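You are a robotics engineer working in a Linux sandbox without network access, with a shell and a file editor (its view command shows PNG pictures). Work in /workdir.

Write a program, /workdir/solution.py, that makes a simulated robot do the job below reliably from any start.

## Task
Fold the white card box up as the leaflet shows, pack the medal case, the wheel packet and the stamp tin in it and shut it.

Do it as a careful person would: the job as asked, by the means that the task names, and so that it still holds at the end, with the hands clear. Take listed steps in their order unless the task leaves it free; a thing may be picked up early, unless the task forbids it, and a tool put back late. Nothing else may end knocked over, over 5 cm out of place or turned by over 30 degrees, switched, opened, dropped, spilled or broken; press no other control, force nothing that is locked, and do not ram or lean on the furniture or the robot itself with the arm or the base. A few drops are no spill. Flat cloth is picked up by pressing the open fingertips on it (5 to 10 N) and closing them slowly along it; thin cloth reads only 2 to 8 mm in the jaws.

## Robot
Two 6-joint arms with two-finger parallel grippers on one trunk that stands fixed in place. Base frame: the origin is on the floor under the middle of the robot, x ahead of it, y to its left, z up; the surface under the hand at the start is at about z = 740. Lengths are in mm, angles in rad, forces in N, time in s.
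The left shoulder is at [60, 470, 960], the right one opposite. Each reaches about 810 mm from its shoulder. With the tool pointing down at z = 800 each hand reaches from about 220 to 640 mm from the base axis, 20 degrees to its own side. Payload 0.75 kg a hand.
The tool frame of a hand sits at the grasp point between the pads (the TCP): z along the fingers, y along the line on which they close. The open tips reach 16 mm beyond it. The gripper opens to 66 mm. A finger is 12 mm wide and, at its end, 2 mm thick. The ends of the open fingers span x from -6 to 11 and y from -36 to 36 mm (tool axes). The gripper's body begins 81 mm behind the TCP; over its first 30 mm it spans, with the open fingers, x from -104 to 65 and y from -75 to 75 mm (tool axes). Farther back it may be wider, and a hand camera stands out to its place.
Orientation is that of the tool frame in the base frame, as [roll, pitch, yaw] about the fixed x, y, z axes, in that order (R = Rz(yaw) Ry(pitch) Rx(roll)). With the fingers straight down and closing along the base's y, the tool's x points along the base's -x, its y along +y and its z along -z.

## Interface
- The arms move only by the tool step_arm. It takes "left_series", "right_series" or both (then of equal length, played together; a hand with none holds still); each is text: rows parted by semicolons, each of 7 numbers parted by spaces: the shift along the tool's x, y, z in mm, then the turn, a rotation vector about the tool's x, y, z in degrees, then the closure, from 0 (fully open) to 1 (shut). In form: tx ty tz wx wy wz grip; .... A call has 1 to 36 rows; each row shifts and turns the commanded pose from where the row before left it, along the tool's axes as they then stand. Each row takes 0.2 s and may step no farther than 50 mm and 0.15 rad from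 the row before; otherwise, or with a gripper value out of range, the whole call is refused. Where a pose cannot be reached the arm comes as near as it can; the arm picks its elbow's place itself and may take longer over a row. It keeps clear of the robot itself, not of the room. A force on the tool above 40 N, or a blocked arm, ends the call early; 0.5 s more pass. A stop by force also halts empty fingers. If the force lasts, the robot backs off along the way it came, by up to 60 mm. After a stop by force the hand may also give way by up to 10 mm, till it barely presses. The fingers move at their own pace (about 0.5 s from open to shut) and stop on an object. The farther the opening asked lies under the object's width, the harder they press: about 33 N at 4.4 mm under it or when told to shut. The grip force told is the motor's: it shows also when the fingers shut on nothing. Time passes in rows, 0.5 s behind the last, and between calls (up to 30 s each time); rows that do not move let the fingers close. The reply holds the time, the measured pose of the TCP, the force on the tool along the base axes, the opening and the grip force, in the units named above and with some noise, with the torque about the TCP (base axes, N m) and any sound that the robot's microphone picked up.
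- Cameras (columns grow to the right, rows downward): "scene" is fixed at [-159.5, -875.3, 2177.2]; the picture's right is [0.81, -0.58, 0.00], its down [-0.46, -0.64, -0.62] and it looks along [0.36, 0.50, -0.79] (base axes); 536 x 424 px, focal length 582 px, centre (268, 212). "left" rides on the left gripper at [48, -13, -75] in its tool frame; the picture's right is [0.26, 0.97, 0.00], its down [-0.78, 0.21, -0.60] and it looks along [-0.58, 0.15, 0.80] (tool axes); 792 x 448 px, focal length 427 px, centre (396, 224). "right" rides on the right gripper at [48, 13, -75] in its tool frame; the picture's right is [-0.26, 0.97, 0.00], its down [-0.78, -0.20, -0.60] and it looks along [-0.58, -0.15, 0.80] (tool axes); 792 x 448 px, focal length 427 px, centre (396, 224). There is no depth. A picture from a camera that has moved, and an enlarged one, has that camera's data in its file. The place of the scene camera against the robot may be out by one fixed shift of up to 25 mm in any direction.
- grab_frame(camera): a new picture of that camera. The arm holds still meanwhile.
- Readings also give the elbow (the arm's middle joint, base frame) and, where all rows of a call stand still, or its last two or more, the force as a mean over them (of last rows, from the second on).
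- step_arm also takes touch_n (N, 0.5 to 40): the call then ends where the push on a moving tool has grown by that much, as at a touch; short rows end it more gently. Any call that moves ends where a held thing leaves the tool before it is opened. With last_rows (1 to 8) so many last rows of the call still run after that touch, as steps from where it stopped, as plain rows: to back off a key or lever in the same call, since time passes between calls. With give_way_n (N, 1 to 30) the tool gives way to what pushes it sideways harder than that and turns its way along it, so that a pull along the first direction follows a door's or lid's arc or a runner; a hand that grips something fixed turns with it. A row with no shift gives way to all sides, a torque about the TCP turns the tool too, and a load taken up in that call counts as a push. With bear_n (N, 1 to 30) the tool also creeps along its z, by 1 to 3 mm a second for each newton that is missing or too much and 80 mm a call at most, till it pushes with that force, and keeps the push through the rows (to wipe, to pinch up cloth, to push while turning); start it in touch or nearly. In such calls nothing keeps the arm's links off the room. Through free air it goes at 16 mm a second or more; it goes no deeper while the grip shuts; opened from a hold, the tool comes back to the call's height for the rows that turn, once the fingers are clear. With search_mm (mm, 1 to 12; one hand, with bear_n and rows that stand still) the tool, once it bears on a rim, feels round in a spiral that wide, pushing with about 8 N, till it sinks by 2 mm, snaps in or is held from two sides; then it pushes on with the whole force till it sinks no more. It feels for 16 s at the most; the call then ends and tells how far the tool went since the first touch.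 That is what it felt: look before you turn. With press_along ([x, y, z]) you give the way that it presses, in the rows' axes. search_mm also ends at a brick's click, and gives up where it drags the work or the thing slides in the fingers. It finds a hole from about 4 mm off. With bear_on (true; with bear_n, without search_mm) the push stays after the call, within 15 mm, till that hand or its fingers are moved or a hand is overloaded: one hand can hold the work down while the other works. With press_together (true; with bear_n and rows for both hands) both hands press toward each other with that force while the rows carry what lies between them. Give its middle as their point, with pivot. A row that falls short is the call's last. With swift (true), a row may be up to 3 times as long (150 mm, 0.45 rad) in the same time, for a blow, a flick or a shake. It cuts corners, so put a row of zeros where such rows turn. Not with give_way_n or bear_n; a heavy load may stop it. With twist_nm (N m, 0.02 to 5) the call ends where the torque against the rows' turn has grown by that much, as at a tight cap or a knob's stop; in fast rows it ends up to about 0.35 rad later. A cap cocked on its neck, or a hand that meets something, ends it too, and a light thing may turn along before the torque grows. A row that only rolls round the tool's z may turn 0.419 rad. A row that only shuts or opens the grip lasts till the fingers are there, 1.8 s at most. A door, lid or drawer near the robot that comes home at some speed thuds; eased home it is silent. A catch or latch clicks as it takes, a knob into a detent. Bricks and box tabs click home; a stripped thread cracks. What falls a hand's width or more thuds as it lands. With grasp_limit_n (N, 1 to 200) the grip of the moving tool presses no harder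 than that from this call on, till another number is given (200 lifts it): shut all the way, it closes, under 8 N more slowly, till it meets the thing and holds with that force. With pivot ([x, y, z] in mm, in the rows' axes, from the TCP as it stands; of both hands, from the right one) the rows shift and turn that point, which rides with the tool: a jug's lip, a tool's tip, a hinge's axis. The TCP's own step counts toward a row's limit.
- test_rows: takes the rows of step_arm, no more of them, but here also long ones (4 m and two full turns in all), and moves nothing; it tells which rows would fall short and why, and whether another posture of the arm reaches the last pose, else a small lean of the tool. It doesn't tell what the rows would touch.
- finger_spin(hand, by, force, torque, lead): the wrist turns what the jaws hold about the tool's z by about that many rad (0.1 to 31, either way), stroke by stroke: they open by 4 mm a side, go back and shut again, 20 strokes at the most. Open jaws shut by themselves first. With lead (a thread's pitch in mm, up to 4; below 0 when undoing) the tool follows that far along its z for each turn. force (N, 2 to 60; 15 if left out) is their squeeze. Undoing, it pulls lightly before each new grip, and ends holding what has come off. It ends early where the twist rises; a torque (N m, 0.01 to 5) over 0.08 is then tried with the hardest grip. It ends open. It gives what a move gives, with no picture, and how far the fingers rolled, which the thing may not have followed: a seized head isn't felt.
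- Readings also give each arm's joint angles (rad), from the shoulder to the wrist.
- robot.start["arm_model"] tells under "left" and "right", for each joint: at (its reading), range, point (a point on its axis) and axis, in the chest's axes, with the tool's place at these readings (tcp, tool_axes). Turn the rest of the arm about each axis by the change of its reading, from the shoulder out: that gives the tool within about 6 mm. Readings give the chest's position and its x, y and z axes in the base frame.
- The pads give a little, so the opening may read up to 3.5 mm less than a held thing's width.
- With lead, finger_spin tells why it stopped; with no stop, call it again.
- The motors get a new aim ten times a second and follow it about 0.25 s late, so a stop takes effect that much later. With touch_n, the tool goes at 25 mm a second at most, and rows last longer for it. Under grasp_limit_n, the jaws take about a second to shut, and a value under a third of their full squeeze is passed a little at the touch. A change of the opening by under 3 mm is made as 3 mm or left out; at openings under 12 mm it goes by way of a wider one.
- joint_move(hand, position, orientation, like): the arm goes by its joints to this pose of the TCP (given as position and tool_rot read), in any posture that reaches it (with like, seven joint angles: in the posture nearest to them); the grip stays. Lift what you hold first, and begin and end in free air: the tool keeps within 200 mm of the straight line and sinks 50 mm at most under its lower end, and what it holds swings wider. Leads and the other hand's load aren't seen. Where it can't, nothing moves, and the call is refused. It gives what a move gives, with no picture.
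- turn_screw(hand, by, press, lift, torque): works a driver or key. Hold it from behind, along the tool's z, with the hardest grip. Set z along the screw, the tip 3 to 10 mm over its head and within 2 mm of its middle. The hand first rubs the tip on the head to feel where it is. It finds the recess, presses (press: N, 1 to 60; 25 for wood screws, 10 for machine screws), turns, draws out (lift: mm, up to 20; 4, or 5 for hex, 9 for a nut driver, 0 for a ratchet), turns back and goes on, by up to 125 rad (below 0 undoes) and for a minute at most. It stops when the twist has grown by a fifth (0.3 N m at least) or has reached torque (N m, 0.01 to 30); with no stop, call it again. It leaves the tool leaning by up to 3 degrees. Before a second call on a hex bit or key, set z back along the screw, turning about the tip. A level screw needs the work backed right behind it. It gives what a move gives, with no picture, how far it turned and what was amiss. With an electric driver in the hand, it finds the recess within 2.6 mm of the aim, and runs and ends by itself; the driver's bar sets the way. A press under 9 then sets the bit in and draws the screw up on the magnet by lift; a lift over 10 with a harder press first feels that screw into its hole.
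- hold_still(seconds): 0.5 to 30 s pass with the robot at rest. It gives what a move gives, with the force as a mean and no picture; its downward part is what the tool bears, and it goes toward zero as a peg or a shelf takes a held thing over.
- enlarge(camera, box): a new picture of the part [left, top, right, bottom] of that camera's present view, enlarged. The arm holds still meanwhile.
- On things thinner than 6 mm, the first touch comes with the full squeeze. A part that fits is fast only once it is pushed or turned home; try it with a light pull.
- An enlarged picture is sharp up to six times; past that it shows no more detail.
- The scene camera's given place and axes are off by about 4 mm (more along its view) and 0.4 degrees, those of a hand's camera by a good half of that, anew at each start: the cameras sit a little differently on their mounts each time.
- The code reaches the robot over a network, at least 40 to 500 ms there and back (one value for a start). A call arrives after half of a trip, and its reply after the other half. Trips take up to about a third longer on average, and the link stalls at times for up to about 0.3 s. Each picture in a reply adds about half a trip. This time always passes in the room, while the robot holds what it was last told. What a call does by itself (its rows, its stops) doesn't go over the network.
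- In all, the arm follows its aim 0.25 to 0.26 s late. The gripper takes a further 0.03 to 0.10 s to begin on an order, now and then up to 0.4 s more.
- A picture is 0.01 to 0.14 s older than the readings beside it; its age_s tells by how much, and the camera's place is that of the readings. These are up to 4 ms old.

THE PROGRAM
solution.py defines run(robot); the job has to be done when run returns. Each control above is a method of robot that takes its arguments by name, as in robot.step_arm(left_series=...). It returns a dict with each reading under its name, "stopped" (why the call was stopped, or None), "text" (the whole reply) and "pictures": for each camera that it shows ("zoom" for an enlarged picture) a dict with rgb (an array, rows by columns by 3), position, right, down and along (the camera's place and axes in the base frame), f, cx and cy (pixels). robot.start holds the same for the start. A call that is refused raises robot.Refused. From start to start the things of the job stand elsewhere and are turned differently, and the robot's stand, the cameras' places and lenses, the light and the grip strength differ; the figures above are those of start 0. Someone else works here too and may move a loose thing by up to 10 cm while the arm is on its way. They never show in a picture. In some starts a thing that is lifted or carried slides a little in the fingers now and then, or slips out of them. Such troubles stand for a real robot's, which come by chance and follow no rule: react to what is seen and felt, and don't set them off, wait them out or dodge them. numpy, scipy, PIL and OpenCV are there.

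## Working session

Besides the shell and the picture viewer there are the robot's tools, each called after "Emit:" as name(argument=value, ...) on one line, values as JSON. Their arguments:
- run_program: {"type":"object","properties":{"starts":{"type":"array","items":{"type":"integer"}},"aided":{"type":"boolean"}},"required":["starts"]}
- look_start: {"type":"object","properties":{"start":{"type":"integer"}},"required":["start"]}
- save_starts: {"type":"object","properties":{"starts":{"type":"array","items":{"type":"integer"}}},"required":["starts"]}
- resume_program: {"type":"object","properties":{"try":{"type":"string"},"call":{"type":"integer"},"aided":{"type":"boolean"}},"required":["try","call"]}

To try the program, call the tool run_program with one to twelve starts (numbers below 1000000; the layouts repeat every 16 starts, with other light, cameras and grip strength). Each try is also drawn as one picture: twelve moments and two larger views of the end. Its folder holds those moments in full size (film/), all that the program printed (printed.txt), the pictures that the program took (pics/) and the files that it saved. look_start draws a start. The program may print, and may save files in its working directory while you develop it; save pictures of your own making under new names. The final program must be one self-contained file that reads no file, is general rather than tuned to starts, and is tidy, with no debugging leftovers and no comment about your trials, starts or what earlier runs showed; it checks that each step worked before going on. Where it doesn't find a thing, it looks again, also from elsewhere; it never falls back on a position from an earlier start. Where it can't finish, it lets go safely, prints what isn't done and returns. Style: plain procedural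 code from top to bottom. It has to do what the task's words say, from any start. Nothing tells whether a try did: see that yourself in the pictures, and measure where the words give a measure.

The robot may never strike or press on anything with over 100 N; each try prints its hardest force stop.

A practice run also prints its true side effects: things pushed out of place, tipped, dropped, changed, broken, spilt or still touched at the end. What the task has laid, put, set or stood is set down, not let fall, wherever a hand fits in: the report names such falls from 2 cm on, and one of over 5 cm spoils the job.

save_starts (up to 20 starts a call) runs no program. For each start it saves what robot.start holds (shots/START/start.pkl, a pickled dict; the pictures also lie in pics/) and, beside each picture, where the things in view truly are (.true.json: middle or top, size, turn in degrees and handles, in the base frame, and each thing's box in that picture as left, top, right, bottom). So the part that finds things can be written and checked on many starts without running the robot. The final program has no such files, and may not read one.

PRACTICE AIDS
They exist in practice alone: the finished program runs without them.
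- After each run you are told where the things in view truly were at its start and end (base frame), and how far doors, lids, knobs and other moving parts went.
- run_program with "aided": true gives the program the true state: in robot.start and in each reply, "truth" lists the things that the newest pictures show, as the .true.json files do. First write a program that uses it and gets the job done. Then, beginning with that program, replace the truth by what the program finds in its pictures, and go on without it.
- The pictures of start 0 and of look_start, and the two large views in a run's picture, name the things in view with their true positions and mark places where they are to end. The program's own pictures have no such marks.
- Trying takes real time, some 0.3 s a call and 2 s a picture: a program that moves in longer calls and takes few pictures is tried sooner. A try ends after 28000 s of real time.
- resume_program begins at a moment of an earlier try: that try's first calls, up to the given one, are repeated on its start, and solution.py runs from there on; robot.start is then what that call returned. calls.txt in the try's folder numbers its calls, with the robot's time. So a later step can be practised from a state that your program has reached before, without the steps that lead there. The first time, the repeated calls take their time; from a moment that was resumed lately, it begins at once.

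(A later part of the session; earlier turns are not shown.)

```bash
cd /workdir/runs && sed -n '15,$p' $(ls -d 0*_start99 | tail -1)/log.txt
```

```text
    2182 l[3 61 54] e[-1 1 -1] 65.9 r[4 -112 114] e[-1 -1 -2] 0.0 |
    2183 l[3 58 43] e[-1 3 1] 65.9 | l=73
    2188 l[3 58 43] e[-2 1 0] 65.9 r[4 -68 83] e[-2 1 0] 0.0 | fl=54 b=86 l=81 be-=89
    2190 l[3 57 40] e[-2 2 1] 65.9 r[3 -71 56] e[-2 3 5] 0.0 | fl=30 l=89 dy=2
    2194 l[3 57 38] e[-2 1 -3] 65.9 r[3 -102 66] e[-2 1 -2] 0.0 | b=91 fl=41 l=85 be+=93 be-=93
    2196 l[3 57 31] e[-1 1 3] 65.9 | fl=30
    2223 l[3 104 95] e[-2 -1 1] 65.9 r[3 -137 115] e[-3 1 -1] 0.0 | l=55 b=56 be-=89 be+=88 fl=38 dx=2 dy=-0
    2228 l[-28 165 247] e[-2 -1 0] 65.9 | l=53 b=54
    2233 r[14 -167 247] e[-2 1 -3] 65.5 |
  > b=46 l=60 fl=30 be-=88 y=-18 TRUE fl:38 l:53 b:52 box [-1. -3. 0.]
    2254 r[3 -132 90] e[0 1 -2] 0.0 | dx=-0 dy=3
    2257 r[4 -94 42] e[1 1 -1] 0.0 |
    2258 r[4 -85 42] e[0 0 -1] 0.0 |
    2262 l[4 217 111] e[-1 0 -1] 65.9 |
    2266 l[4 128 61] e[-1 0 3] 65.9 |
    2270 l[3 80 57] e[3 9 1] 65.9 | b=66 l=59 be+=90 be-=91 dy=0
    2272 l[3 59 48] e[-2 -1 -2] 65.9 r[4 -85 42] e[-2 -1 -2] 0.0 | b=91 l=71 be+=93 be-=100 w-=90
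    2274 l[4 61 54] e[-3 -1 -7] 65.9 | l=66 dx=2
    2280 l[3 61 54] e[-3 0 -7] 65.9 r[4 -112 114] e[-1 -1 -1] 0.0 | b=89 l=68
    2281 l[3 59 49] e[-2 3 -5] 65.9 | b=87 l=75
    2285 l[3 59 49] e[-2 2 -5] 65.9 r[4 -68 83] e[0 0 0] 0.0 | fl=50 l=81 be-=89 be+=89
    2288 l[4 57 40] e[-3 4 -4] 65.9 r[3 -70 56] e[-1 2 3] 0.0 | fl=27 l=90 dy=4
    2292 l[3 57 38] e[-3 3 -4] 65.9 r[3 -102 66] e[-2 0 -2] 0.0 | fl=25
    2293 l[3 57 31] e[0 3 2] 65.9 F27 | b=89 fl=13 dx=4
    2321 l[4 104 95] e[-2 -2 -4] 65.9 r[3 -137 115] e[-2 -1 -1] 0.0 | l=57 b=56 fl=29 dy=-0
    2325 l[-68 153 247] e[0 -1 0] 65.9 | l=55 b=53
    2330 r[14 -167 247] e[1 -2 -4] 65.9 |
  > l=63 w-=84 fl=23 x=433 y=-23 TRUE fl:29 w-:90 l:55 b:53 box [1. -3. 0.]
    2352 r[4 -132 90] e[-1 0 -1] 0.0 | dx=-2 dy=3
    2354 r[4 -94 42] e[0 -1 -1] 0.0 |
    2355 r[3 -85 42] e[0 0 0] 0.0 |
    2359 l[4 214 110] e[0 -1 -3] 65.9 |
    2363 l[4 125 60] e[-1 -2 1] 65.9 |
    2366 l[4 77 55] e[4 15 -1] 65.9 | b=64 l=60 be+=97 be-=96 dx=1 dy=-1
    2368 l[3 58 46] e[3 -2 10] 65.9 r[3 -85 42] e[0 -1 -3] 0.0 | b=91 be-=104 be+=104 w-=88 dx=6 dyaw=-2
    2371 l[3 61 54] e[-3 -1 -7] 65.9 | b=89 be-=100 l=68 be+=93
    2377 l[3 61 54] e[-1 0 -5] 65.9 r[3 -112 114] e[1 -1 0] 0.0 |
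    2378 l[4 59 49] e[-1 3 -5] 65.9 | b=86 be-=94 l=77
    2382 l[4 59 49] e[-1 -1 -5] 65.9 r[3 -68 83] e[-1 5 4] 0.0 | fl=34 l=81 be-=89 be+=89
    2385 l[4 57 40] e[-3 -3 -6] 65.9 r[4 -73 56] e[-2 6 4] 0.0 | b=90 fl=31 l=87
    2388 l[4 57 38] e[-2 -3 -5] 65.9 r[4 -102 66] e[0 2 1] 0.0 | fl=22
    2390 l[3 57 31] e[-2 -3 2] 65.9 | fl=12 dy=-3
    2417 l[3 104 95] e[-1 0 -5] 65.9 r[4 -137 115] e[-1 2 0] 0.0 | l=56 b=54 fl=28
    2421 l[-68 153 247] e[0 -1 -2] 65.9 |
    2426 r[14 -167 247] e[3 1 1] 65.9 |
  > b=90 l=4 fl=65 be+=72 be-=98 x=444 TRUE fl:28 l:55 be-:89 b:53 box [5. 6. 1.]
Stopped: could not shut the lid. Not done: shutting the box.
    2446 l[-308 377 254] e[3 2 1] 65.9 | dx=-2 dy=-7 dyaw=-0
    2450 r[83 -434 254] e[2 1 0] 65.9 |
end t=2450 real 493
```

```bash
cd /workdir && python3 - <<'E'
import re
s=open('src/i_job.py').read()
a=s.index('def shut_lid('); b=s.index('def insist(')
s=s[:a]+'''def shut_lid(attempt):
    """One hand swings the back wall and the lid over; the other keeps the box in place and guides the flap in."""
    pusher, stop = state['lid hand'], state['front hand']
    back, lid = state['folds']['back'], min(state['folds']['lid'], 35)
    travel(stop, front_tip(-130, 90, 45))
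    move(stop, front_tip(-92, 42, 45))
    trim(stop)
    move(stop, front_tip(-83, 42, 45))
    travel(pusher, behind_lid(50))
    move(pusher, behind_lid(15), closing_pose(back, lid, off=10))
    trim(pusher)
    move(pusher, closing_pose(max(back, 50), lid), closing_pose(70, lid + 4, 1, 1), step=4)
    move_both({pusher: [closing_pose(90, max(28, lid + 10), 3, 2)], stop: [front_tip(-83, 42, 45, 3, 1)]}, step=4)
    move(pusher, closing_pose(90, 45, 3, 3), closing_pose(90, 60, 2, 3), step=3)
    move_both({pusher: [closing_pose(90, 60, 0, 3)],
               stop: [front_tip(-88, 42, 45), front_tip(-110, 56, 36), front_tip(-110, 84, 32)]}, step=4)
    held = 69 + np.clip(miss(pusher)[2], -9, 3)
    move(pusher, closing_pose(90, held, 0, 3), step=3)
    move_both({pusher: [closing_pose(90, held, 2, 3)],
               stop: [front_tip(-88, 84, 32), front_tip(-76, 79, 32, 2), front_tip(-64, 76, 32, 4)]}, step=3)
    # The box slides along with the hand that pushes it, so the guiding hand keeps its distance from that hand.
    guide = np.clip(miss(pusher)[1], -10, 10) - 70
    move_both({pusher: [closing_pose(90, 81, 2, 6)], stop: [front_tip(guide, 56, 34, 4)]}, step=3)
    move_both({pusher: [closing_pose(90, 84, 0, 7)],
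               stop: [front_tip(guide - 12, 56, 34), front_tip(-100, 66, 36)]}, step=2)
    move(pusher, closing_pose(90, 92, 0, 10), step=3)
    if miss(pusher)[2] < 7:
        wait(20)
        state['folds'].update(back=90.0, lid=90.0, flap=90.0)
    else:
        state['folds'].update(back=50.0, lid=42.0, flap=55.0)
    move_both({pusher: [closing_pose(90, 60), backed(closing_pose(90, 60), 60)],
               stop: [backed(front_tip(-100, 66, 36), 60)]}, step=4)


'''+s[b:]
open('src/i_job.py','w').write(s)
t=open('tool/x_99.py').read(); t=t[:t.index('_shut_lid=shut_lid')]+'''_shut_lid,_front_tip=shut_lid,front_tip
def shut_lid(k):
    DBG['k']=k; _shut_lid(k)
def front_tip(y,z,*a):
    return _front_tip(min(y,-84) if DBG.get('spoil') and DBG.get('k')==0 and z>50 else y,z,*a)
'''
open('tool/x_99.py','w').write(t)
E
cd tool; ./mk.py from=90:99:25 x=x_99.py
```

```text
resume 090_start99 ['627', '1986.2', 's', 'hold_still'] 1986.2
```

Emit:
resume_program(try="089_start99", call=674, aided=true)

```text
start 99: the program ran to its end; ended at 2254 s after 33 calls; force stops 0; side effects: none; picture: runs/097_start99/film.png
truly, at the start (base frame, mm): white card box middle [440.0, -101.0, 741.0], turned -5.0 degrees; medal case middle [295.0, -312.0, 750.0], turned 61.0 degrees; white card box inside top [440.0, -99.0, 743.0], turned -5.0 degrees; wheel packet middle [620.0, 256.0, 750.0], turned -31.0 degrees; stamp tin middle [438.0, -396.0, 749.0], turned 29.0 degrees; white card box inner wall middle [427.0, -260.0, 741.0], turned to 0.0 degrees (shut 90.0, open 0.0); white card box left back ear middle [338.0, 13.0, 741.0], turned to 0.0 degrees (shut 90.0, open 0.0); white card box wall top middle [429.0, -234.0, 741.0], turned to -0.0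 degrees (shut 90.0, open 0.0); white card box left lid wing middle [357.0, 116.0, 741.0], turned to 0.0 degrees (shut 90.0, open 0.0); white card box front wall middle [431.0, -206.0, 741.0], turned to -0.0 degrees (shut 90.0, open 0.0); white card box right front ear middle [541.0, -217.0, 741.0], turned to -0.0 degrees (shut 90.0, open 0.0); white card box left side middle [329.0, -92.0, 741.0], turned to 0.0 degrees (shut 90.0, open 0.0); white card box left front ear middle [321.0, -199.0, 741.0], turned to -0.0 degrees (shut 90.0, open 0.0); white card box back wall middle [448.0, 5.0, 741.0], turned to -0.0 degrees (shut 90.0, open 0.0); white card box lid middle [457.0, 105.0, 741.0], turned to 0.0 degrees (shut 90.0, open 0.0); white card box lid flap middle [464.0, 200.0, 741.0], turned to 0.0 degrees (shut 90.0, open 0.0)
truly, at the end (base frame, mm): white card box wall top middle [395.0, -90.0, 790.0], turned to 80.6 degrees (shut 90.0, open 0.0); white card box front wall middle [394.0, -93.0, 766.0], turned to 89.5 degrees (shut 90.0, open 0.0); white card box inner wall middle [397.0, -86.0, 767.0], turned to 98.5 degrees (shut 90.0, open 0.0)
truly, parts that move: white card box inner wall turns from 90 (shut) to 0 (open) degrees: 0 at the start, 0 to 98.5 on the way, 98.5 at the end; white card box left back ear turns from 90 (shut) to 0 (open) degrees: 0 at the start, 0 to 98.6 on the way, 90.6 at the end; white card box wall top turns from 90 (shut) to 0 (open) degrees: -0 at the start, -0 to 80.6 on the way, 80.6 at the end; white card box left lid wing turns from 90 (shut) to 0 (open) degrees: 0 at the start, 0 to 93.7 on the way, 93.3 at the end; white card box front wall turns from 90 (shut) to 0 (open) degrees: -0 at the start, -0 to 89.5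 on the way, 89.5 at the end; white card box right front ear turns from 90 (shut) to 0 (open) degrees: -0 at the start, -0 to 89.9 on the way, 89.9 at the end; white card box left side turns from 90 (shut) to 0 (open) degrees: 0 at the start, 0 to 89.7 on the way, 89.7 at the end; white card box left front ear turns from 90 (shut) to 0 (open) degrees: -0 at the start, -0 to 89.6 on the way, 89.6 at the end
```

```bash
cd /workdir/runs && sed -n '15,$p' $(ls -d 0*_start99 | tail -1)/log.txt; cd ../tool;  ./mk.py from=90:99:25 x=x_99.py spoil=1
```

```text
    2180 l[3 61 54] e[0 0 0] 65.9 r[3 -112 84] e[1 -1 -1] 0.0 |
    2182 l[3 59 49] e[0 3 0] 65.9 | l=66
    2186 l[3 59 49] e[1 1 5] 65.9 r[3 -66 76] e[2 -1 -2] 0.0 | fl=104 l=59 dy=-4
    2188 l[3 57 40] e[1 1 9] 65.9 r[4 -71 56] e[1 -1 -2] 0.0 | l=68
    2192 l[4 57 38] e[0 2 -4] 65.9 r[3 -102 66] e[-1 -1 -1] 0.0 | b=87 fl=89 l=90 be-=90
    2193 l[3 57 31] e[0 2 -2] 65.9 | l=95 fl=85
    2220 l[3 104 95] e[-2 -1 1] 65.9 r[4 -137 115] e[-2 0 -2] 0.0 |
    2225 l[-28 165 247] e[-2 0 0] 65.9 |
    2230 r[14 -167 247] e[2 -1 -2] 65.5 |
  > b=88 l=95 w+=68 w-=60 fl=69 y=-18 TRUE fl:85 be-:91 w-:93 w+:88
    2250 l[-281 386 254] e[0 -1 1] 65.9 | dy=1
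    2254 r[91 -434 254] e[-1 1 -2] 65.5 |
end t=2254 real 173
resume 090_start99 ['627', '1986.2', 's', 'hold_still'] 1986.2
```

Emit:
resume_program(try="089_start99", call=674, aided=true)

```text
start 99: the program ran to its end; ended at 2441 s after 80 calls; force stops 0; side effects: none; picture: runs/098_start99/film.png
truly, at the start (base frame, mm): white card box middle [440.0, -101.0, 741.0], turned -5.0 degrees; medal case middle [295.0, -312.0, 750.0], turned 61.0 degrees; white card box inside top [440.0, -99.0, 743.0], turned -5.0 degrees; wheel packet middle [620.0, 256.0, 750.0], turned -31.0 degrees; stamp tin middle [438.0, -396.0, 749.0], turned 29.0 degrees; white card box inner wall middle [427.0, -260.0, 741.0], turned to 0.0 degrees (shut 90.0, open 0.0); white card box left back ear middle [338.0, 13.0, 741.0], turned to 0.0 degrees (shut 90.0, open 0.0); white card box wall top middle [429.0, -234.0, 741.0], turned to -0.0 degrees (shut 90.0, open 0.0); white card box left lid wing middle [357.0, 116.0, 741.0], turned to 0.0 degrees (shut 90.0, open 0.0); white card box front wall middle [431.0, -206.0, 741.0], turned to -0.0 degrees (shut 90.0, open 0.0); white card box right front ear middle [541.0, -217.0, 741.0], turned to -0.0 degrees (shut 90.0, open 0.0); white card box left side middle [329.0, -92.0, 741.0], turned to 0.0 degrees (shut 90.0, open 0.0); white card box left front ear middle [321.0, -199.0, 741.0], turned to -0.0 degrees (shut 90.0, open 0.0); white card box back wall middle [448.0, 5.0, 741.0], turned to -0.0 degrees (shut 90.0, open 0.0); white card box lid middle [457.0, 105.0, 741.0], turned to 0.0 degrees (shut 90.0, open 0.0); white card box lid flap middle [464.0, 200.0, 741.0], turned to 0.0 degrees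 (shut 90.0, open 0.0)
truly, at the end (base frame, mm): white card box middle [411.0, -85.0, 741.0], turned -25.0 degrees; wheel packet middle [406.0, -45.0, 753.0], turned -26.0 degrees; stamp tin middle [373.0, -93.0, 752.0], turned 154.0 degrees; white card box wall top middle [377.0, -156.0, 790.0], turned to 80.8 degrees (shut 90.0, open 0.0); white card box front wall middle [376.0, -159.0, 766.0], turned to 89.5 degrees (shut 90.0, open 0.0); white card box inner wall middle [379.0, -153.0, 767.0], turned to 98.3 degrees (shut 90.0, open 0.0); white card box lid flap middle [436.0, -32.0, 944.0], turned to -5.8 degrees (shut 90.0, open 0.0)
truly, parts that move: white card box inner wall turns from 90 (shut) to 0 (open) degrees: 0 at the start, 0 to 98.5 on the way, 98.3 at the end; white card box left back ear turns from 90 (shut) to 0 (open) degrees: 0 at the start, 0 to 113.4 on the way, 99.5 at the end; white card box wall top turns from 90 (shut) to 0 (open) degrees: -0 at the start, -0 to 80.8 on the way, 80.8 at the end; white card box left lid wing turns from 90 (shut) to 0 (open) degrees: 0 at the start, 0 to 93.7 on the way, 89.5 at the end; white card box front wall turns from 90 (shut) to 0 (open) degrees: -0 at the start, -0 to 90.5 on the way, 89.5 at the end; white card box right front ear turns from 90 (shut) to 0 (open) degrees: -0 at the start, -0 to 89.9 on the way, 89.9 at the end; white card box left side turns from 90 (shut) to 0 (open) degrees: 0 at the start, 0 to 89.7 on the way, 89.6 at the end; white card box left front ear turns from 90 (shut) to 0 (open) degrees: -0 at the start, -0 to 90.4 on the way, 89.6 at the end
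```

```bash
cd /workdir/runs && sed -n '15,$p' $(ls -d 0*_start99 | tail -1)/log.txt
```

```text
    2180 l[3 61 54] e[-2 1 -1] 65.9 r[3 -112 84] e[-1 1 0] 0.0 |
    2181 l[4 59 49] e[-1 3 -1] 65.9 | l=66
    2184 l[4 59 49] e[-1 0 1] 65.9 r[3 -86 76] e[-1 1 1] 0.0 | fl=78 l=64 dy=-2
    2186 l[3 57 40] e[-1 1 6] 65.9 r[4 -86 56] e[-1 1 -1] 0.0 | fl=81 l=71
    2189 l[4 57 38] e[0 1 5] 65.9 r[4 -102 66] e[0 -3 -6] 0.0 | fl=40 l=77
    2190 l[3 57 31] e[1 4 1] 65.9 | b=88 fl=-22 l=92 be-=90 dx=2 dy=-0
    2217 l[4 104 95] e[-3 0 0] 65.9 r[3 -137 115] e[-4 1 0] 0.0 | l=58 b=54 be+=88 fl=-6
    2222 l[-28 165 247] e[-2 0 0] 65.9 |
    2227 r[14 -167 247] e[-3 2 -3] 65.9 |
  > b=56 l=55 fl=-10 be-=88
    2248 r[4 -132 90] e[-1 1 0] 0.0 | dx=0
    2250 r[3 -94 42] e[0 0 0] 0.0 |
    2251 r[4 -85 42] e[0 -1 -1] 0.0 |
    2256 l[3 204 115] e[-2 1 -1] 65.9 |
    2259 l[4 136 64] e[-2 0 -1] 65.9 |
    2262 l[4 99 67] e[-2 -2 0] 65.9 | b=58
    2264 l[3 65 61] e[9 20 6] 65.9 r[3 -85 42] e[0 0 -2] 0.0 | b=66 l=60 be-=104 be+=103 w-=92 dx=7 dyaw=-2
    2266 l[3 61 54] e[14 24 16] 65.9 | b=70 be-=112 be+=110 w+=86 dx=12
    2270 l[3 61 54] e[4 2 11] 65.9 r[4 -112 84] e[0 0 -1] 0.0 | b=83 be-=100 be+=93 dx=9 dy=-3
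    2271 l[3 58 47] e[2 2 9] 65.9 | l=69 be-=91 be+=90 w-=93
    2275 l[3 58 47] e[1 -2 9] 65.9 r[4 -66 76] e[2 3 3] 0.0 | fl=-30 be-=89 dy=-4
    2277 l[3 57 40] e[1 -2 6] 65.9 r[3 -74 56] e[-1 2 0] 0.0 | b=86 fl=-42 l=78
    2281 l[3 57 38] e[-1 -1 -2] 65.9 r[3 -102 66] e[-1 0 -3] 0.0 | fl=-31 l=88
    2282 l[4 57 31] e[-1 0 0] 65.9 | b=87 fl=-42 l=93
    2310 l[4 104 95] e[-1 -1 -1] 65.9 r[3 -137 115] e[-1 1 -2] 0.0 | l=58 b=53 be+=88 fl=-6 dy=-2
    2314 l[-68 153 247] e[-1 0 1] 65.9 |
    2319 r[14 -167 247] e[2 1 -2] 65.9 |
  > b=52 l=59 w-=91 fl=-6 x=436 y=-20
    2340 r[4 -132 90] e[-2 2 -1] 0.0 | dx=-0 dy=1 dyaw=0
    2342 r[4 -94 42] e[0 0 -1] 0.0 |
    2343 r[4 -85 42] e[1 0 0] 0.0 |
    2347 l[3 207 113] e[-1 1 -1] 65.9 |
    2350 l[4 142 61] e[-2 0 -1] 65.9 |
    2353 l[3 99 67] e[-1 -2 -1] 65.9 F22 | b=59
    2356 l[4 65 61] e[9 22 6] 65.9 r[4 -85 42] e[1 1 -2] 0.0 | b=66 l=60 be+=103 be-=103 w-=91 dx=7 dyaw=-3
    2357 l[3 61 54] e[15 27 16] 65.9 | b=68 be-=109 be+=108 dx=12 dy=-1
    2361 l[4 61 54] e[11 11 15] 65.9 r[3 -112 84] e[0 -1 -2] 0.0 | l=58 b=71 be+=112 be-=113 dx=9 dy=-13
    2362 l[3 58 47] e[8 4 15] 65.9 | w-=90 dy=-33
    2366 l[3 58 47] e[6 -4 15] 65.9 r[4 -66 76] e[1 2 1] 0.0 | b=68 be+=92 be-=100 fl=-18 dx=7 dy=-45 dyaw=-0
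    2369 l[3 57 40] e[7 0 17] 65.9 r[3 -76 56] e[-4 4 0] 0.0 | be-=101
    2372 l[4 57 38] e[4 9 -3] 65.9 r[4 -102 66] e[-2 1 -1] 0.0 | be-=100 fl=-6 dy=-56
    2374 l[4 57 31] e[3 15 -11] 65.5 | b=53 l=56 dy=-68
    2401 l[4 104 95] e[0 -2 -2] 65.9 r[4 -137 115] e[-2 0 -4] 0.0 | dx=5
    2405 l[-68 153 247] e[-1 -4 0] 65.9 |
    2410 r[14 -167 247] e[2 -2 -4] 65.5 |
  > l=56 be+=92 be-=95 x=410 y=-84 TRUE be-:100
    2427 l[-103 146 266] e[-1 -4 7] 65.9 | dx=-0 dy=0
    2429 r[14 -180 334] e[0 -2 -2] 65.5 |
  > 
Stopped: could not shut the lid. Not done: shutting the box.
    2437 l[-302 448 254] e[2 -2 2] 65.9 |
    2441 r[84 -365 254] e[-2 -1 -2] 65.5 |
end t=2441 real 439
```

```bash
cd /workdir && sed -n 1,140p src/h_skills.py && sed -n '/^def can_carry/,/^def /p;/^def better_place/,$p' src/h_skills.py
```

```text
# ---------------------------------------------------------------- holding, pinching and pushing card

# Points on the edges of the shut fingers, from the middle of their tips.
SHUT = np.array([[np.interp(d, (0, 18, 42, 60), x), side * np.interp(d, (0, 18, 42, 60), (2, 12, 22, 28)), -d]
                 for x in ((-2, -9, -20, -22), (9, 13, 20, 22)) for side in (-1, 1) for d in range(0, 61, 3)])


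def sprung(degrees):
    """About where a crease comes to rest after it was held at this angle."""
    return 0.6 * degrees - 4


def rocked(degrees):
    """The folds with the lid flat on the table and the rest of the blank tipped up."""
    return {'tilt': degrees, 'back': 0.0, 'lid': degrees}


def hold_pose(hold, height=CARD, push=NO_PUSH):
    spot, T, opening = hold
    return at(vec(*spot, height) - lowest_corner(T), T, opening, push)


def plan_pair(hand, options, steps_of, spots, headings=range(0, 360, 30)):
    """The best of the options for a hand, and how the other holds the card down at one of the spots meanwhile."""
    cost, option, swept = choose(hand, options, steps_of)
    if option is None or not spots:
        return cost, hand, option, None
    steps = steps_of(option)
    shapes = [(Q, t, np.where(standing(Q, t), 3.0, -99.0)) for k in (0, len(steps) // 2, -1) for Q, t, _ in steps[k][1]]
    holds = [(0.5 * k + 0.04 * tilt + 0.08 * (56 - opening),
              (spot, axes(lean(tilt, level(heading)), roll * level(heading + 90)), opening))
             for k, spot in enumerate(spots) for tilt in (10, 25, 40) for heading in headings for roll in (1, -1)
             for opening in (56.0, 30.0, 8.0)]
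    extra, hold, _ = choose(other_hand(hand), holds,
                            lambda each: [(hold_pose(each), shapes), (hold_pose(each, 60), shapes[:1])], swept)
    return cost + extra, hand, option, hold


def press(hand, hold, force=16.0, clear=14.0):
    """Press the card to the table with both finger tips, which touch nothing above the height clear."""
    travel(hand, hold_pose(hold, 110))
    move(hand, hold_pose(hold, clear))
    trim(hand)
    state['holder'], state['hold'] = hand, hold_pose(hold, CARD, -force * UP)
    move(hand, hold_pose(hold), state['hold'], step=3)


def braced(push):
    """The holder's move that keeps its hold and adds a push along the table, given in the box frame."""
    p, R, opening, down = state['hold']
    return {state['holder']: [(p, R, opening, down + box_frame(state['box'])[0] @ push)]}


def unpress():
    move(state['holder'], raised(state['hold'], 0), raised(state['hold'], 110))
    if state['folds']['tilt']:
        state['folds'].update(tilt=0.0, lid=22.0)
    state['holder'] = None


def stages(course, step):
    """Sets of fold angles that lead through a course of such, in steps of at most so many degrees."""
    result = [{**state['folds'], **course[0]}]
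    for goal in course[1:]:
        start = result[-1]
        count = int(np.ceil(max(abs(goal[name] - start[name]) for name in goal) / step + 1e-3))
        result += [{**start, **{name: start[name] + (goal[name] - start[name]) * (k + 1) / count for name in goal}}
                   for k in range(count)]
    return result


def pinch_pose(grip, folds, push=NO_PUSH):
    """The pose that pinches a panel at a spot, along a heading in the flat blank, steep enough to clear the table."""
    name, spot, heading, roll = grip
    Q, t = panel_frames({**state['folds'], **folds})[name]
    tip, T = Q @ vec(*spot, 0) + t, axes(Q @ level(heading), roll * Q[:, 2])
    lack = np.radians(47 * (1 - tip[2] / 110)) + np.arcsin(np.clip(T[2, 2], -1, 1))
    if lack > 0:
        T = rot(lack * unit(np.cross(UP, T[:, 2]))) @ T
    return at(tip - 2.5 * T[:, 0], T, 0.0, push)


def lined_up(grip, folds, opening, farther=0.0):
    """The open hand before the edge that it is to pinch."""
    return backed(pinch_pose(grip, folds), (80 if grip[0] == 'top' else 50) + farther, opening)


def plan_pinch(hand, name, choices, course, opening, spots=()):
    """Plan to pinch a panel by one of the choices (price, spot, heading) and lead it through a course of folds."""
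    shaped = [(folds, [card_shape(folds, NAMES)]) for folds in stages(course, 45)]

    def steps(grip):
        return [(pose, shaped[0][1]) for pose in (lined_up(grip, course[0], opening),
                                                  backed(pinch_pose(grip, course[0]), 0, opening))] \
            + [(pinch_pose(grip, folds), shapes) for folds, shapes in shaped]

    options = [(price, (name, spot, heading, roll)) for price, spot, heading in choices for roll in (1, -1)]
    return plan_pair(hand, options, steps, spots)


def check_pinch(hand, name):
    if not 0.7 < jaws(hand) < 7:
        raise Trouble('the fingers do not hold the %s' % name.rstrip('+-'))


def pinch(hand, grip, opening):
    pose = pinch_pose(grip, {})
    travel(hand, raised(lined_up(grip, {}, opening, 20), 25))
    move(hand, lined_up(grip, {}, opening))
    trim(hand)
    move(hand, backed(pose, 0, opening))
    move(hand, pose)
    check_pinch(hand, grip[0])


def lead(hand, grip, course, push_of=lambda folds: NO_PUSH):
    """Lead the pinched panel through a course of folds."""
    way = stages([{}, *course], 10)[1:]
    move(hand, *[pinch_pose(grip, folds, push_of(folds)) for folds in way], step=6)
    state['folds'] = way[-1]
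    check_pinch(hand, grip[0])


def release(hand, opening=30.0):
    pose = pose_aimed(hand)
    move(hand, backed(pose, 0, opening), loose=True)
    move(hand, backed(pose, 75, opening), loose=True)


def poke(folds, name, spot, T):
    """Where the shut finger tips are when they touch a panel's outer face at spot.

    Gives the place of the tips, the way into the face, and how far from spot the fingers really touch."""
    Q, t = panel_frames({**state['folds'], **folds})[name]
    fingers = vec(*spot, 0) + SHUT @ T.T @ Q
    depth = np.where(within(PANELS[name][3], fingers), fingers[:, 2], -np.inf)
    place = np.maximum(Q @ vec(*spot, -CARD / 2 - depth.max()) + t, [-np.inf, -np.inf, 6])
    return place, Q[:, 2], np.linalg.norm(fingers[depth.argmax(), :2] - spot)
def can_carry():
    """Whether the flap stands high enough to be pinched."""
    Q, t = panel_frames(state['folds'])['flap']
    return (Q @ vec(0, 305, 0) + t)[2] > (16 if state['folds']['flap'] > 35 else 28)


def carried(pose, box):
def better_place(plan, bound):
    """A place for the box at which a plan costs less than bound, or None."""
    here, goal = state['box'], None
    for k, place in enumerate(work_places(can_carry())[:120]):
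        if bound < EASY - 6 + 0.1 * k:
            break
        state['box'] = place
        cost = plan()[0] + 0.05 * k
        state['box'] = here
        if cost < bound and (not can_carry() or plan_carry(place)):
            goal, bound = place, cost
    return goal


def arrange(plan):
    """Make a plan, which gives its cost first; where that is high, first move the box to where it is lower."""
    best = plan()
    for _ in range(2 if can_carry() else 4):
        goal = better_place(plan, best[0] - 6) if best[0] > EASY else None
        if goal is None:
            break
        shift_box(goal)
        best = plan()
    if best[0] == np.inf:
        raise Trouble('the hands cannot get at the card')
    return best[1:]
```

```bash
cd /workdir && python3 - <<'E'
def sub(f,a,b,n=1):
    s=open(f).read(); assert s.count(a)==n,(f,a,s.count(a)); open(f,'w').write(s.replace(a,b))
s=open('src/i_job.py').read()
a=s.index('def shut_lid('); b=s.index('def insist(')
s=s[:a]+'''def swing_lid(pusher, stop):
    """One hand swings the back wall up and then the lid over, while the other keeps the box in place."""
    back, lid = state['folds']['back'], min(state['folds']['lid'], 18)
    travel(stop, front_tip(-130, 90, 45))
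    move(stop, front_tip(-92, 42, 45))
    trim(stop)
    move(stop, front_tip(-83, 42, 45))
    travel(pusher, behind_lid(50))
    move(pusher, behind_lid(15), closing_pose(back, lid, off=10))
    trim(pusher)
    move(pusher, closing_pose(max(back, 50), lid), closing_pose(70, lid + 4, 1, 1), step=4)
    move_both({pusher: [closing_pose(90, 28, 3, 2)], stop: [front_tip(-83, 42, 45, 3, 1)]}, step=4)
    move(pusher, closing_pose(90, 45, 3, 3), closing_pose(90, 60, 2, 3), step=3)


def tuck_flap(pusher, guide):
    """One hand folds the flap in behind the front wall, while the other presses the lid home."""
    move_both({pusher: [closing_pose(90, 60, 0, 3)],
               guide: [front_tip(-88, 42, 45), front_tip(-110, 56, 36), front_tip(-110, 88, 34)]}, step=4)
    held = 69 + np.clip(miss(pusher)[2], -9, 3)
    move(pusher, closing_pose(90, held, 0, 3), step=3)
    move_both({pusher: [closing_pose(90, held, 2, 3)],
               guide: [front_tip(-88, 87, 34), front_tip(-78, 80, 34, 2), front_tip(-66, 75, 34, 4)]}, step=3)
    # The flap rubs on the guiding finger, which keeps its distance from the pushing hand as the box slides with that.
    for y, down in ((-69, 6), (-71, 10), (-72, 14)):
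        y += np.clip(miss(pusher)[1], -10, 10)
        move_both({pusher: [closing_pose(90, 81, 2, down)], guide: [front_tip(y, 56, 34, 4)]}, step=3)
        if miss(pusher)[2] < 2:
            break
    move_both({pusher: [closing_pose(90, 84, 0, down)], guide: [front_tip(y - 12, 56, 34), front_tip(-100, 66, 36)]}, step=2)
    move(pusher, closing_pose(90, 92, 0, 10), step=3)
    if miss(pusher)[2] < 7:
        wait(20)
        state['folds'].update(back=90.0, lid=90.0, flap=90.0)
    else:
        state['folds'].update(back=50.0, lid=42.0, flap=55.0)
    move_both({pusher: [closing_pose(90, 60), backed(closing_pose(90, 60), 60)],
               guide: [backed(front_tip(-100, 66, 36), 60)]}, step=4)


'''+s[b:]
open('src/i_job.py','w').write(s)
sub('src/i_job.py','''def shut_box():
    insist('shut the lid', shut_lid, is_shut, 3)
''','''def shut_lid(attempt):
    """Shut the lid, or first fold its flap again where the front wall has flattened it."""
    if attempt % 3 and state['folds']['flap'] < 45:
        return fold_flap(0, [(x, y) for x in (52, -52) for y in (38, -36)])
    if plan_shutting()[0] > EASY + 8:
        arrange(plan_shutting)
    swing_lid(state['lid hand'], state['front hand'])
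    tuck_flap(state['lid hand'], state['front hand'])


def shut_box():
    insist('shut the lid', shut_lid, is_shut, 7)
''')
sub('src/i_job.py','def fold_flap(attempt):','def fold_flap(attempt, spots=BASE_SPOTS):')
sub('src/i_job.py',"'flap', choices, course, 40, BASE_SPOTS))","'flap', choices, course, 40, spots))")
E
sed -n 75,110p src/e_plan.py; cd tool; ./mk.py from=90:99:25 x=x_99.py spoil=1
```

```text
def room_blocks():
    """The robot's trunk, the leaflet and the goods: axes, origins, and two opposite corners of each."""
    goods = [(rot_z(place[3]), place[:3], -GOODS[name] * [0.5, 0.5, 0], GOODS[name] * [0.5, 0.5, 1])
             for name, place in state['goods'].items()]
    return [np.array(each) for each in zip(PLATFORM, SHOULDERS, *state['leaflet'], *goods)]


def gaps(points, Q, t, low, high):
    """Distance of each point from each block."""
    local = ((points[None] - t[:, None]) @ Q).swapaxes(0, 1)
    return np.sqrt((np.maximum(np.maximum(low - local, local - high), 0) ** 2).sum(-1))


def tightness(body, shapes, other=None, berth=-2.0):
    """How many mm are lacking for the balls of an arm to be clear of everything; the fingers need only berth."""
    points, radii, solid = body[:, :3], body[:, 3:], len(body) - 2 * len(FINGER)
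    room, height = room_blocks(), points[:, 2:] - radii - TABLE
    margins = np.where(room[3][:, 2] > 50, 14, 4)
    margins[0] = 24
    lack = [np.max(margins + radii - gaps(points, *room)), 12 - height[:solid].min(), berth - height.min()]
    R, origin = box_frame(state['box'])
    for Q, t, berths in shapes:
        gap = gaps((points - origin) @ R, Q, t, PANEL_LOW, PANEL_HIGH) - radii
        lack += [max(8, berth) - gap[:solid].min(), np.max(berths - gap[solid:])]
    if other is not None:
        lack.append(22 - np.min(cdist(points, other[:, :3]) - radii - other[:, 3]))
    return max(0.0, *lack)


def strain(q):
    """A cost for joints near their ends, an arm at full stretch and a wrist that is nearly straight."""
    margin = np.minimum(q - LIMITS[:, 0], LIMITS[:, 1] - q).min()
    return 60 * max(0, 0.25 - margin) + 30 * max(0, 0.85 - q[2]) + 60 * max(0, 0.4 - q[4]) \
        + 4 * max(0, abs(q[3]) - 1.3) + 0.3 * abs(q[5])


resume 090_start99 ['627', '1986.2', 's', 'hold_still'] 1986.2
```

```bash
cd /workdir && python3 - <<'E'
def sub(f,a,b,n=1):
    s=open(f).read(); assert s.count(a)==n,(f,a,s.count(a)); open(f,'w').write(s.replace(a,b))
sub('src/i_job.py',"[(x, y) for x in (52, -52) for y in (38, -36)])","[floor_spot(x, y) for x, y in FREE_FLOOR])")
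sub('src/i_job.py',"'stamp tin': (-31, -26)}\n","'stamp tin': (-31, -26)}\nFREE_FLOOR = [(50, 35), (45, 22), (58, 45)]\n")
sub('src/i_job.py','''def slot(name):
    """A good's place in the box, which is on the side that it comes from."""
    R, origin = box_frame(state['box'])
    x, y = state['way'] * vec(*SLOTS[name])
    return np.append(origin + R @ vec(x, state['wheel side'] * y + 2, CARD), state['box'][2])
''','''def floor_spot(x, y):
    """A spot of the packing plan, which is laid in the box so that each good is on the side that it comes from."""
    return state['way'] * x, state['way'] * state['wheel side'] * y + 2


def slot(name):
    R, origin = box_frame(state['box'])
    return np.append(origin + R @ vec(*floor_spot(*SLOTS[name]), CARD), state['box'][2])
''')
E
cd tool; ./mk.py from=90:99:25 x=x_99.py spoil=1
```

```text
resume 090_start99 ['627', '1986.2', 's', 'hold_still'] 1986.2
```

Emit:
resume_program(try="089_start99", call=674, aided=true)

```text
start 99: the program ran to its end; ended at 2769 s after 181 calls; force stops 5, the hardest at 48 N; side effects: none; picture: runs/099_start99/film.png
truly, at the start (base frame, mm): white card box middle [440.0, -101.0, 741.0], turned -5.0 degrees; medal case middle [295.0, -312.0, 750.0], turned 61.0 degrees; white card box inside top [440.0, -99.0, 743.0], turned -5.0 degrees; wheel packet middle [620.0, 256.0, 750.0], turned -31.0 degrees; stamp tin middle [438.0, -396.0, 749.0], turned 29.0 degrees; white card box inner wall middle [427.0, -260.0, 741.0], turned to 0.0 degrees (shut 90.0, open 0.0); white card box left back ear middle [338.0, 13.0, 741.0], turned to 0.0 degrees (shut 90.0, open 0.0); white card box wall top middle [429.0, -234.0, 741.0], turned to -0.0 degrees (shut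 90.0, open 0.0); white card box left lid wing middle [357.0, 116.0, 741.0], turned to 0.0 degrees (shut 90.0, open 0.0); white card box front wall middle [431.0, -206.0, 741.0], turned to -0.0 degrees (shut 90.0, open 0.0); white card box right front ear middle [541.0, -217.0, 741.0], turned to -0.0 degrees (shut 90.0, open 0.0); white card box left side middle [329.0, -92.0, 741.0], turned to 0.0 degrees (shut 90.0, open 0.0); white card box left front ear middle [321.0, -199.0, 741.0], turned to -0.0 degrees (shut 90.0, open 0.0); white card box back wall middle [448.0, 5.0, 741.0], turned to -0.0 degrees (shut 90.0, open 0.0); white card box lid middle [457.0, 105.0, 741.0], turned to 0.0 degrees (shut 90.0, open 0.0); white card box lid flap middle [464.0, 200.0, 741.0], turned to 0.0 degrees (shut 90.0, open 0.0)
truly, at the end (base frame, mm): white card box middle [416.0, 26.0, 741.0], turned 3.0 degrees; medal case middle [453.0, -300.0, 750.0], turned 90.0 degrees; white card box inside top [416.0, 27.0, 743.0], turned 3.0 degrees; wheel packet middle [396.0, 52.0, 753.0], turned 2.0 degrees; stamp tin middle [389.0, 0.0, 752.0], turned -177.0 degrees; white card box lid flap middle [404.0, 296.0, 830.0], turned to 59.0 degrees (shut 90.0, open 0.0); white card box left lid wing middle [327.0, 216.0, 797.0], turned to 92.5 degrees (shut 90.0, open 0.0); white card box lid middle [407.0, 224.0, 778.0], turned to 19.2 degrees (shut 90.0, open 0.0); white card box right lid wing middle [490.0, 223.0, 797.0], turned to 88.3 degrees (shut 90.0, open 0.0); white card box back wall middle [412.0, 131.0, 744.0], turned to 5.7 degrees (shut 90.0, open 0.0); white card box left back ear middle [353.0, 102.0, 766.0], turned to 89.0 degrees (shut 90.0, open 0.0); white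 card box right back ear middle [473.0, 107.0, 766.0], turned to 88.2 degrees (shut 90.0, open 0.0)
truly, parts that move: white card box inner wall turns from 90 (shut) to 0 (open) degrees: 0 at the start, 0 to 98.5 on the way, 98.3 at the end; white card box left back ear turns from 90 (shut) to 0 (open) degrees: 0 at the start, 0 to 98.6 on the way, 89 at the end; white card box wall top turns from 90 (shut) to 0 (open) degrees: -0 at the start, -0 to 80.8 on the way, 80.8 at the end; white card box left lid wing turns from 90 (shut) to 0 (open) degrees: 0 at the start, 0 to 93.7 on the way, 92.5 at the end; white card box front wall turns from 90 (shut) to 0 (open) degrees: -0 at the start, -0 to 89.5 on the way, 89.5 at the end; white card box right front ear turns from 90 (shut) to 0 (open) degrees: -0 at the start, -0 to 89.9 on the way, 89.6 at the end; white card box left side turns from 90 (shut) to 0 (open) degrees: 0 at the start, 0 to 89.2 on the way, 89.1 at the end; white card box left front ear turns from 90 (shut) to 0 (open) degrees: -0 at the start, -0 to 89.7 on the way, 89.6 at the end
```

```bash
cd /workdir/runs && sed -n '15,$p' $(ls -d [01]*_start99 | tail -1)/log.txt
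```

```text
    2180 l[3 61 54] e[-1 0 -1] 65.9 r[3 -112 88] e[-1 -1 -1] 0.0 |
    2181 l[3 59 49] e[0 3 1] 65.9 | l=64
    2185 l[3 59 49] e[0 1 2] 65.9 r[3 -86 75] e[-2 1 1] 0.0 | fl=74
    2186 l[3 57 40] e[0 1 6] 65.9 r[4 -86 56] e[-2 -2 -3] 0.0 | fl=75 l=71
    2187 l[3 57 40] e[0 1 6] 65.9 r[4 -86 56] e[-2 -2 -3] 0.0 |
    2188 l[3 57 40] e[1 1 6] 65.9 r[3 -86 56] e[-2 -2 -4] 0.0 |
    2191 l[4 57 38] e[0 4 -6] 65.9 r[4 -102 66] e[-1 -3 -2] 0.0 | b=87 fl=-28 l=92 be-=90
    2192 l[3 57 31] e[0 4 0] 65.9 F22 |
    2219 l[4 104 95] e[-1 -1 2] 65.9 r[3 -137 115] e[-3 0 -2] 0.0 | l=58 b=54 be+=88 fl=-6
    2224 l[-28 165 247] e[-2 0 -1] 65.9 |
    2229 r[14 -167 247] e[-1 -2 -2] 65.9 |
  > b=52 l=59 fl=-8 be-=87
 [c28 from 28, 121 plans 8s]
    2263 r[45 26 111] e[-5 -2 -2] 8.4 |
    2266 r[45 26 15] e[-3 -2 -4] 8.4 |
    2268 r[45 26 4] e[0 3 1] 8.4 |
    2272 l[-33 36 290] e[-2 0 -1] 39.9 |
    2274 l[-23 40 248] e[-3 -2 -1] 39.9 |
    2276 l[2 50 206] e[-2 2 -4] 39.9 |
    2277 l[2 50 206] e[-1 1 -3] 2.1 |
    2290 l[2 271 42] e[0 1 1] 2.1 | fl=105 l=9 b=-0
    2318 l[2 287 54] e[0 -2 0] 2.1 | fl=61 l=12
    2319 l[2 287 54] e[-1 2 -1] 30.0 | l=15
    2322 l[-35 306 116] e[0 1 1] 30.0 |
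    2326 r[45 26 114] e[0 2 0] 8.4 |
    2331 l[-28 269 268] e[0 3 -2] 65.9 |
    2338 r[28 -119 261] e[0 0 -1] 65.9 | b=2
  > b=1 l=15 fl=60 be-=90
    2348 l[-279 385 254] e[1 1 1] 65.9 |
    2353 r[44 -20 110] e[1 1 0] 65.9 |
    2355 r[44 -20 46] e[1 2 0] 65.9 |
    2358 r[44 -20 7] e[-1 0 1] 65.7 |
    2359 r[44 -20 7] e[-1 -1 -1] 53.5 |
    2364 r[44 -20 63] e[-1 0 -1] 53.5 |
    2370 r[147 -246 23] e[-2 0 2] 53.5 |
    2371 r[141 -249 23] e[2 -2 0] 53.5 |
    2372 r[141 -249 17] e[2 -3 0] 53.5 |
    2373 r[141 -249 7] e[-2 0 0] 53.5 |
    2374 r[141 -249 7] e[-2 0 0] 60.5 |
    2377 r[141 -249 82] e[-1 1 1] 60.5 |
  (medal case off [-3. 3. -2.])
    2403 r[87 -437 254] e[-1 2 0] 65.9 |
    2406 l[-176 66 208] e[-1 0 -1] 65.9 |
  (wheel packet off [7. -3. 0.])
    2441 l[-279 385 254] e[-1 1 1] 65.9 |
    2444 r[-105 -161 208] e[-1 -1 2] 65.9 |
  (stamp tin off [-3. 2. 5.])
    2475 l[2 298 161] e[-2 3 -2] 39.9 |
    2477 l[2 294 117] e[0 4 -1] 39.9 |
    2479 l[2 282 68] e[0 -1 0] 39.9 |
    2480 l[2 282 68] e[-1 -1 -2] 2.1 |
    2484 l[-130 251 68] e[1 1 2] 2.1 | fl=59 l=17 dx=-13 dy=-3 dyaw=25
    2486 l[2 282 68] e[0 -1 3] 39.9 | dx=6 dy=2 dyaw=1
    2488 l[2 299 141] e[0 -1 1] 39.9 |
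    2492 l[-28 263 269] e[-1 -1 0] 65.9 |
    2495 r[29 -125 272] e[0 2 1] 65.9 |
  > x=416 yaw=1
 [c104 from inf, 242 plans 234s]
    2505 r[4 -132 90] e[-2 2 2] 0.0 | dx=-0 dy=0
    2507 r[3 -94 42] e[-1 -1 1] 0.0 |
    2508 r[3 -85 42] e[0 0 -1] 0.0 |
    2516 l[3 303 28] e[0 -1 3] 65.3 |
   !stop t=2517 stopped in row 4 (left hand): the force on the tool passed its limit at 44 N (the readings are from after the 
    2517 l[5 302 30] e[0 0 0] 63.4 |
Trying to shut the lid: stopped in row 4 (left hand): the force on the tool passed its limit at 44 N (the readings are from after the stop); the commanded pose is now the measured one.
    2518 l[5 302 30] e[1 0 0] 64.3 |
    2520 l[5 329 48] e[5 0 5] 65.7 |
    2523 l[5 356 82] e[3 0 5] 65.7 |
    2524 r[4 -85 41] e[0 0 0] 22.1 | dy=9
    2526 r[4 -106 67] e[3 2 10] 22.1 |
    2528 r[4 -127 108] e[2 2 10] 22.1 |
    2534 l[-28 262 271] e[-3 -2 3] 65.7 |
    2539 r[29 -126 274] e[-1 -1 8] 65.9 |
  > l=20 w-=100 fl=46 y=-4 TRUE fl:59 w-:92
 [c103 from 103, 121 plans 0s]
    2561 r[3 -132 90] e[-1 1 1] 0.0 | dy=0
    2563 r[3 -94 42] e[1 -1 1] 0.0 |
    2564 r[3 -85 42] e[1 -1 0] 0.0 |
    2571 l[3 303 28] e[1 0 3] 65.7 |
   !stop t=2573 stopped in row 4 (left hand): the force on the tool passed its limit at 43 N (the readings are from after the 
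    2573 l[7 305 30] e[0 0 0] 63.0 |
Trying to shut the lid: stopped in row 4 (left hand): the force on the tool passed its limit at 43 N (the readings are from after the stop); the commanded pose is now the measured one.
    2574 l[7 305 30] e[0 0 0] 64.3 |
    2576 l[7 332 48] e[4 1 4] 65.5 |
    2578 l[7 359 81] e[3 0 5] 65.5 |
    2579 r[4 -86 41] e[0 0 0] 22.1 | b=5 dy=8
    2581 r[4 -107 68] e[3 3 11] 22.1 |
    2584 r[3 -128 109] e[2 2 10] 22.1 |
    2589 l[-28 261 273] e[-3 -1 3] 65.5 |
    2594 r[29 -127 279] e[0 -2 7] 65.9 |
  > l=23 y=4 TRUE fl:59 w-:92 l:18 b:5
 [c98 from 98, 121 plans 0s]
    2615 r[3 -132 90] e[-1 1 2] 0.0 | dy=-0
    2618 r[4 -94 42] e[0 0 0] 0.0 |
    2618 r[3 -85 42] e[0 -1 0] 0.0 |
    2626 l[4 303 31] e[4 -2 3] 65.5 |
   !stop t=2627 stopped in row 5 (left hand): the force on the tool passed its limit at 47 N (the readings are from after the 
    2627 l[8 303 30] e[0 0 0] 64.0 |
Trying to shut the lid: stopped in row 5 (left hand): the force on the tool passed its limit at 47 N (the readings are from after the stop); the commanded pose is now the measured one.
    2628 l[8 303 30] e[1 0 0] 64.0 |
    2630 l[8 330 48] e[4 0 4] 65.5 |
    2633 l[8 357 81] e[4 1 5] 65.5 |
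    2634 r[3 -86 41] e[0 0 0] 22.1 | l=18 dy=10
    2636 r[3 -107 68] e[4 5 11] 22.1 |
    2639 r[3 -128 109] e[3 2 10] 22.1 |
    2644 l[-28 260 277] e[-4 -1 1] 65.5 |
    2648 r[-29 -129 283] e[-2 -2 9] 65.9 |
  > y=14 TRUE fl:59 w-:92 l:18 b:6
 [c97 from 97, 121 plans 0s]
    2670 r[4 -132 90] e[0 0 0] 0.0 | dy=1
    2672 r[3 -94 42] e[0 0 0] 0.0 |
    2673 r[4 -85 42] e[1 -1 -1] 0.0 |
    2680 l[3 303 32] e[2 -1 1] 65.5 |
   !stop t=2682 stopped in row 5 (left hand): the force on the tool passed its limit at 47 N (the readings are from after the 
    2682 l[7 303 30] e[0 0 0] 64.0 |
Trying to shut the lid: stopped in row 5 (left hand): the force on the tool passed its limit at 47 N (the readings are from after the stop); the commanded pose is now the measured one.
    2682 l[7 303 30] e[1 0 0] 64.7 |
    2684 l[7 330 48] e[4 1 4] 65.9 |
    2687 l[7 357 82] e[2 1 4] 65.9 |
    2688 r[4 -86 41] e[1 0 0] 22.1 | dy=8
    2690 r[4 -108 67] e[3 3 11] 22.1 |
    2692 r[4 -129 108] e[1 1 10] 22.1 |
    2697 l[-28 259 277] e[-3 -2 2] 65.9 |
    2702 r[-29 -130 284] e[-1 -2 10] 65.9 |
  > fl=50 y=18 TRUE fl:59 w-:92 l:19 b:6 box [0. -3. -0.]
 [c96 from 96, 121 plans 0s]
    2714 r[3 -132 90] e[0 0 0] 0.0 | dy=3
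    2716 r[4 -94 42] e[1 0 0] 0.0 |
    2717 r[4 -85 42] e[-1 0 1] 0.0 |
    2724 l[3 303 33] e[2 0 0] 65.9 |
   !stop t=2725 stopped in row 5 (left hand): the force on the tool passed its limit at 48 N (the readings are from after the 
    2725 l[7 305 30] e[0 0 0] 64.3 |
Trying to shut the lid: stopped in row 5 (left hand): the force on the tool passed its limit at 48 N (the readings are from after the stop); the commanded pose is now the measured one.
    2726 l[7 305 30] e[1 0 0] 65.1 |
    2728 l[7 331 49] e[4 1 4] 65.9 |
    2730 l[7 358 82] e[3 0 4] 65.9 |
    2731 r[2 -86 42] e[1 0 0] 22.1 | dy=9
    2733 r[2 -107 69] e[4 3 11] 22.1 |
    2736 r[2 -128 110] e[2 2 9] 22.1 |
    2741 l[-28 259 278] e[-2 -2 2] 65.9 |
    2746 r[-29 -131 284] e[-1 -2 10] 65.9 |
  > l=26 fl=54 y=26 TRUE fl:59 w-:92 l:19 b:6
Stopped: could not shut the lid. Not done: shutting the box.
    2765 l[-71 426 254] e[0 0 0] 65.9 | dy=1
    2769 r[-102 -473 254] e[-1 2 2] 65.9 |
end t=2769 real 866
```

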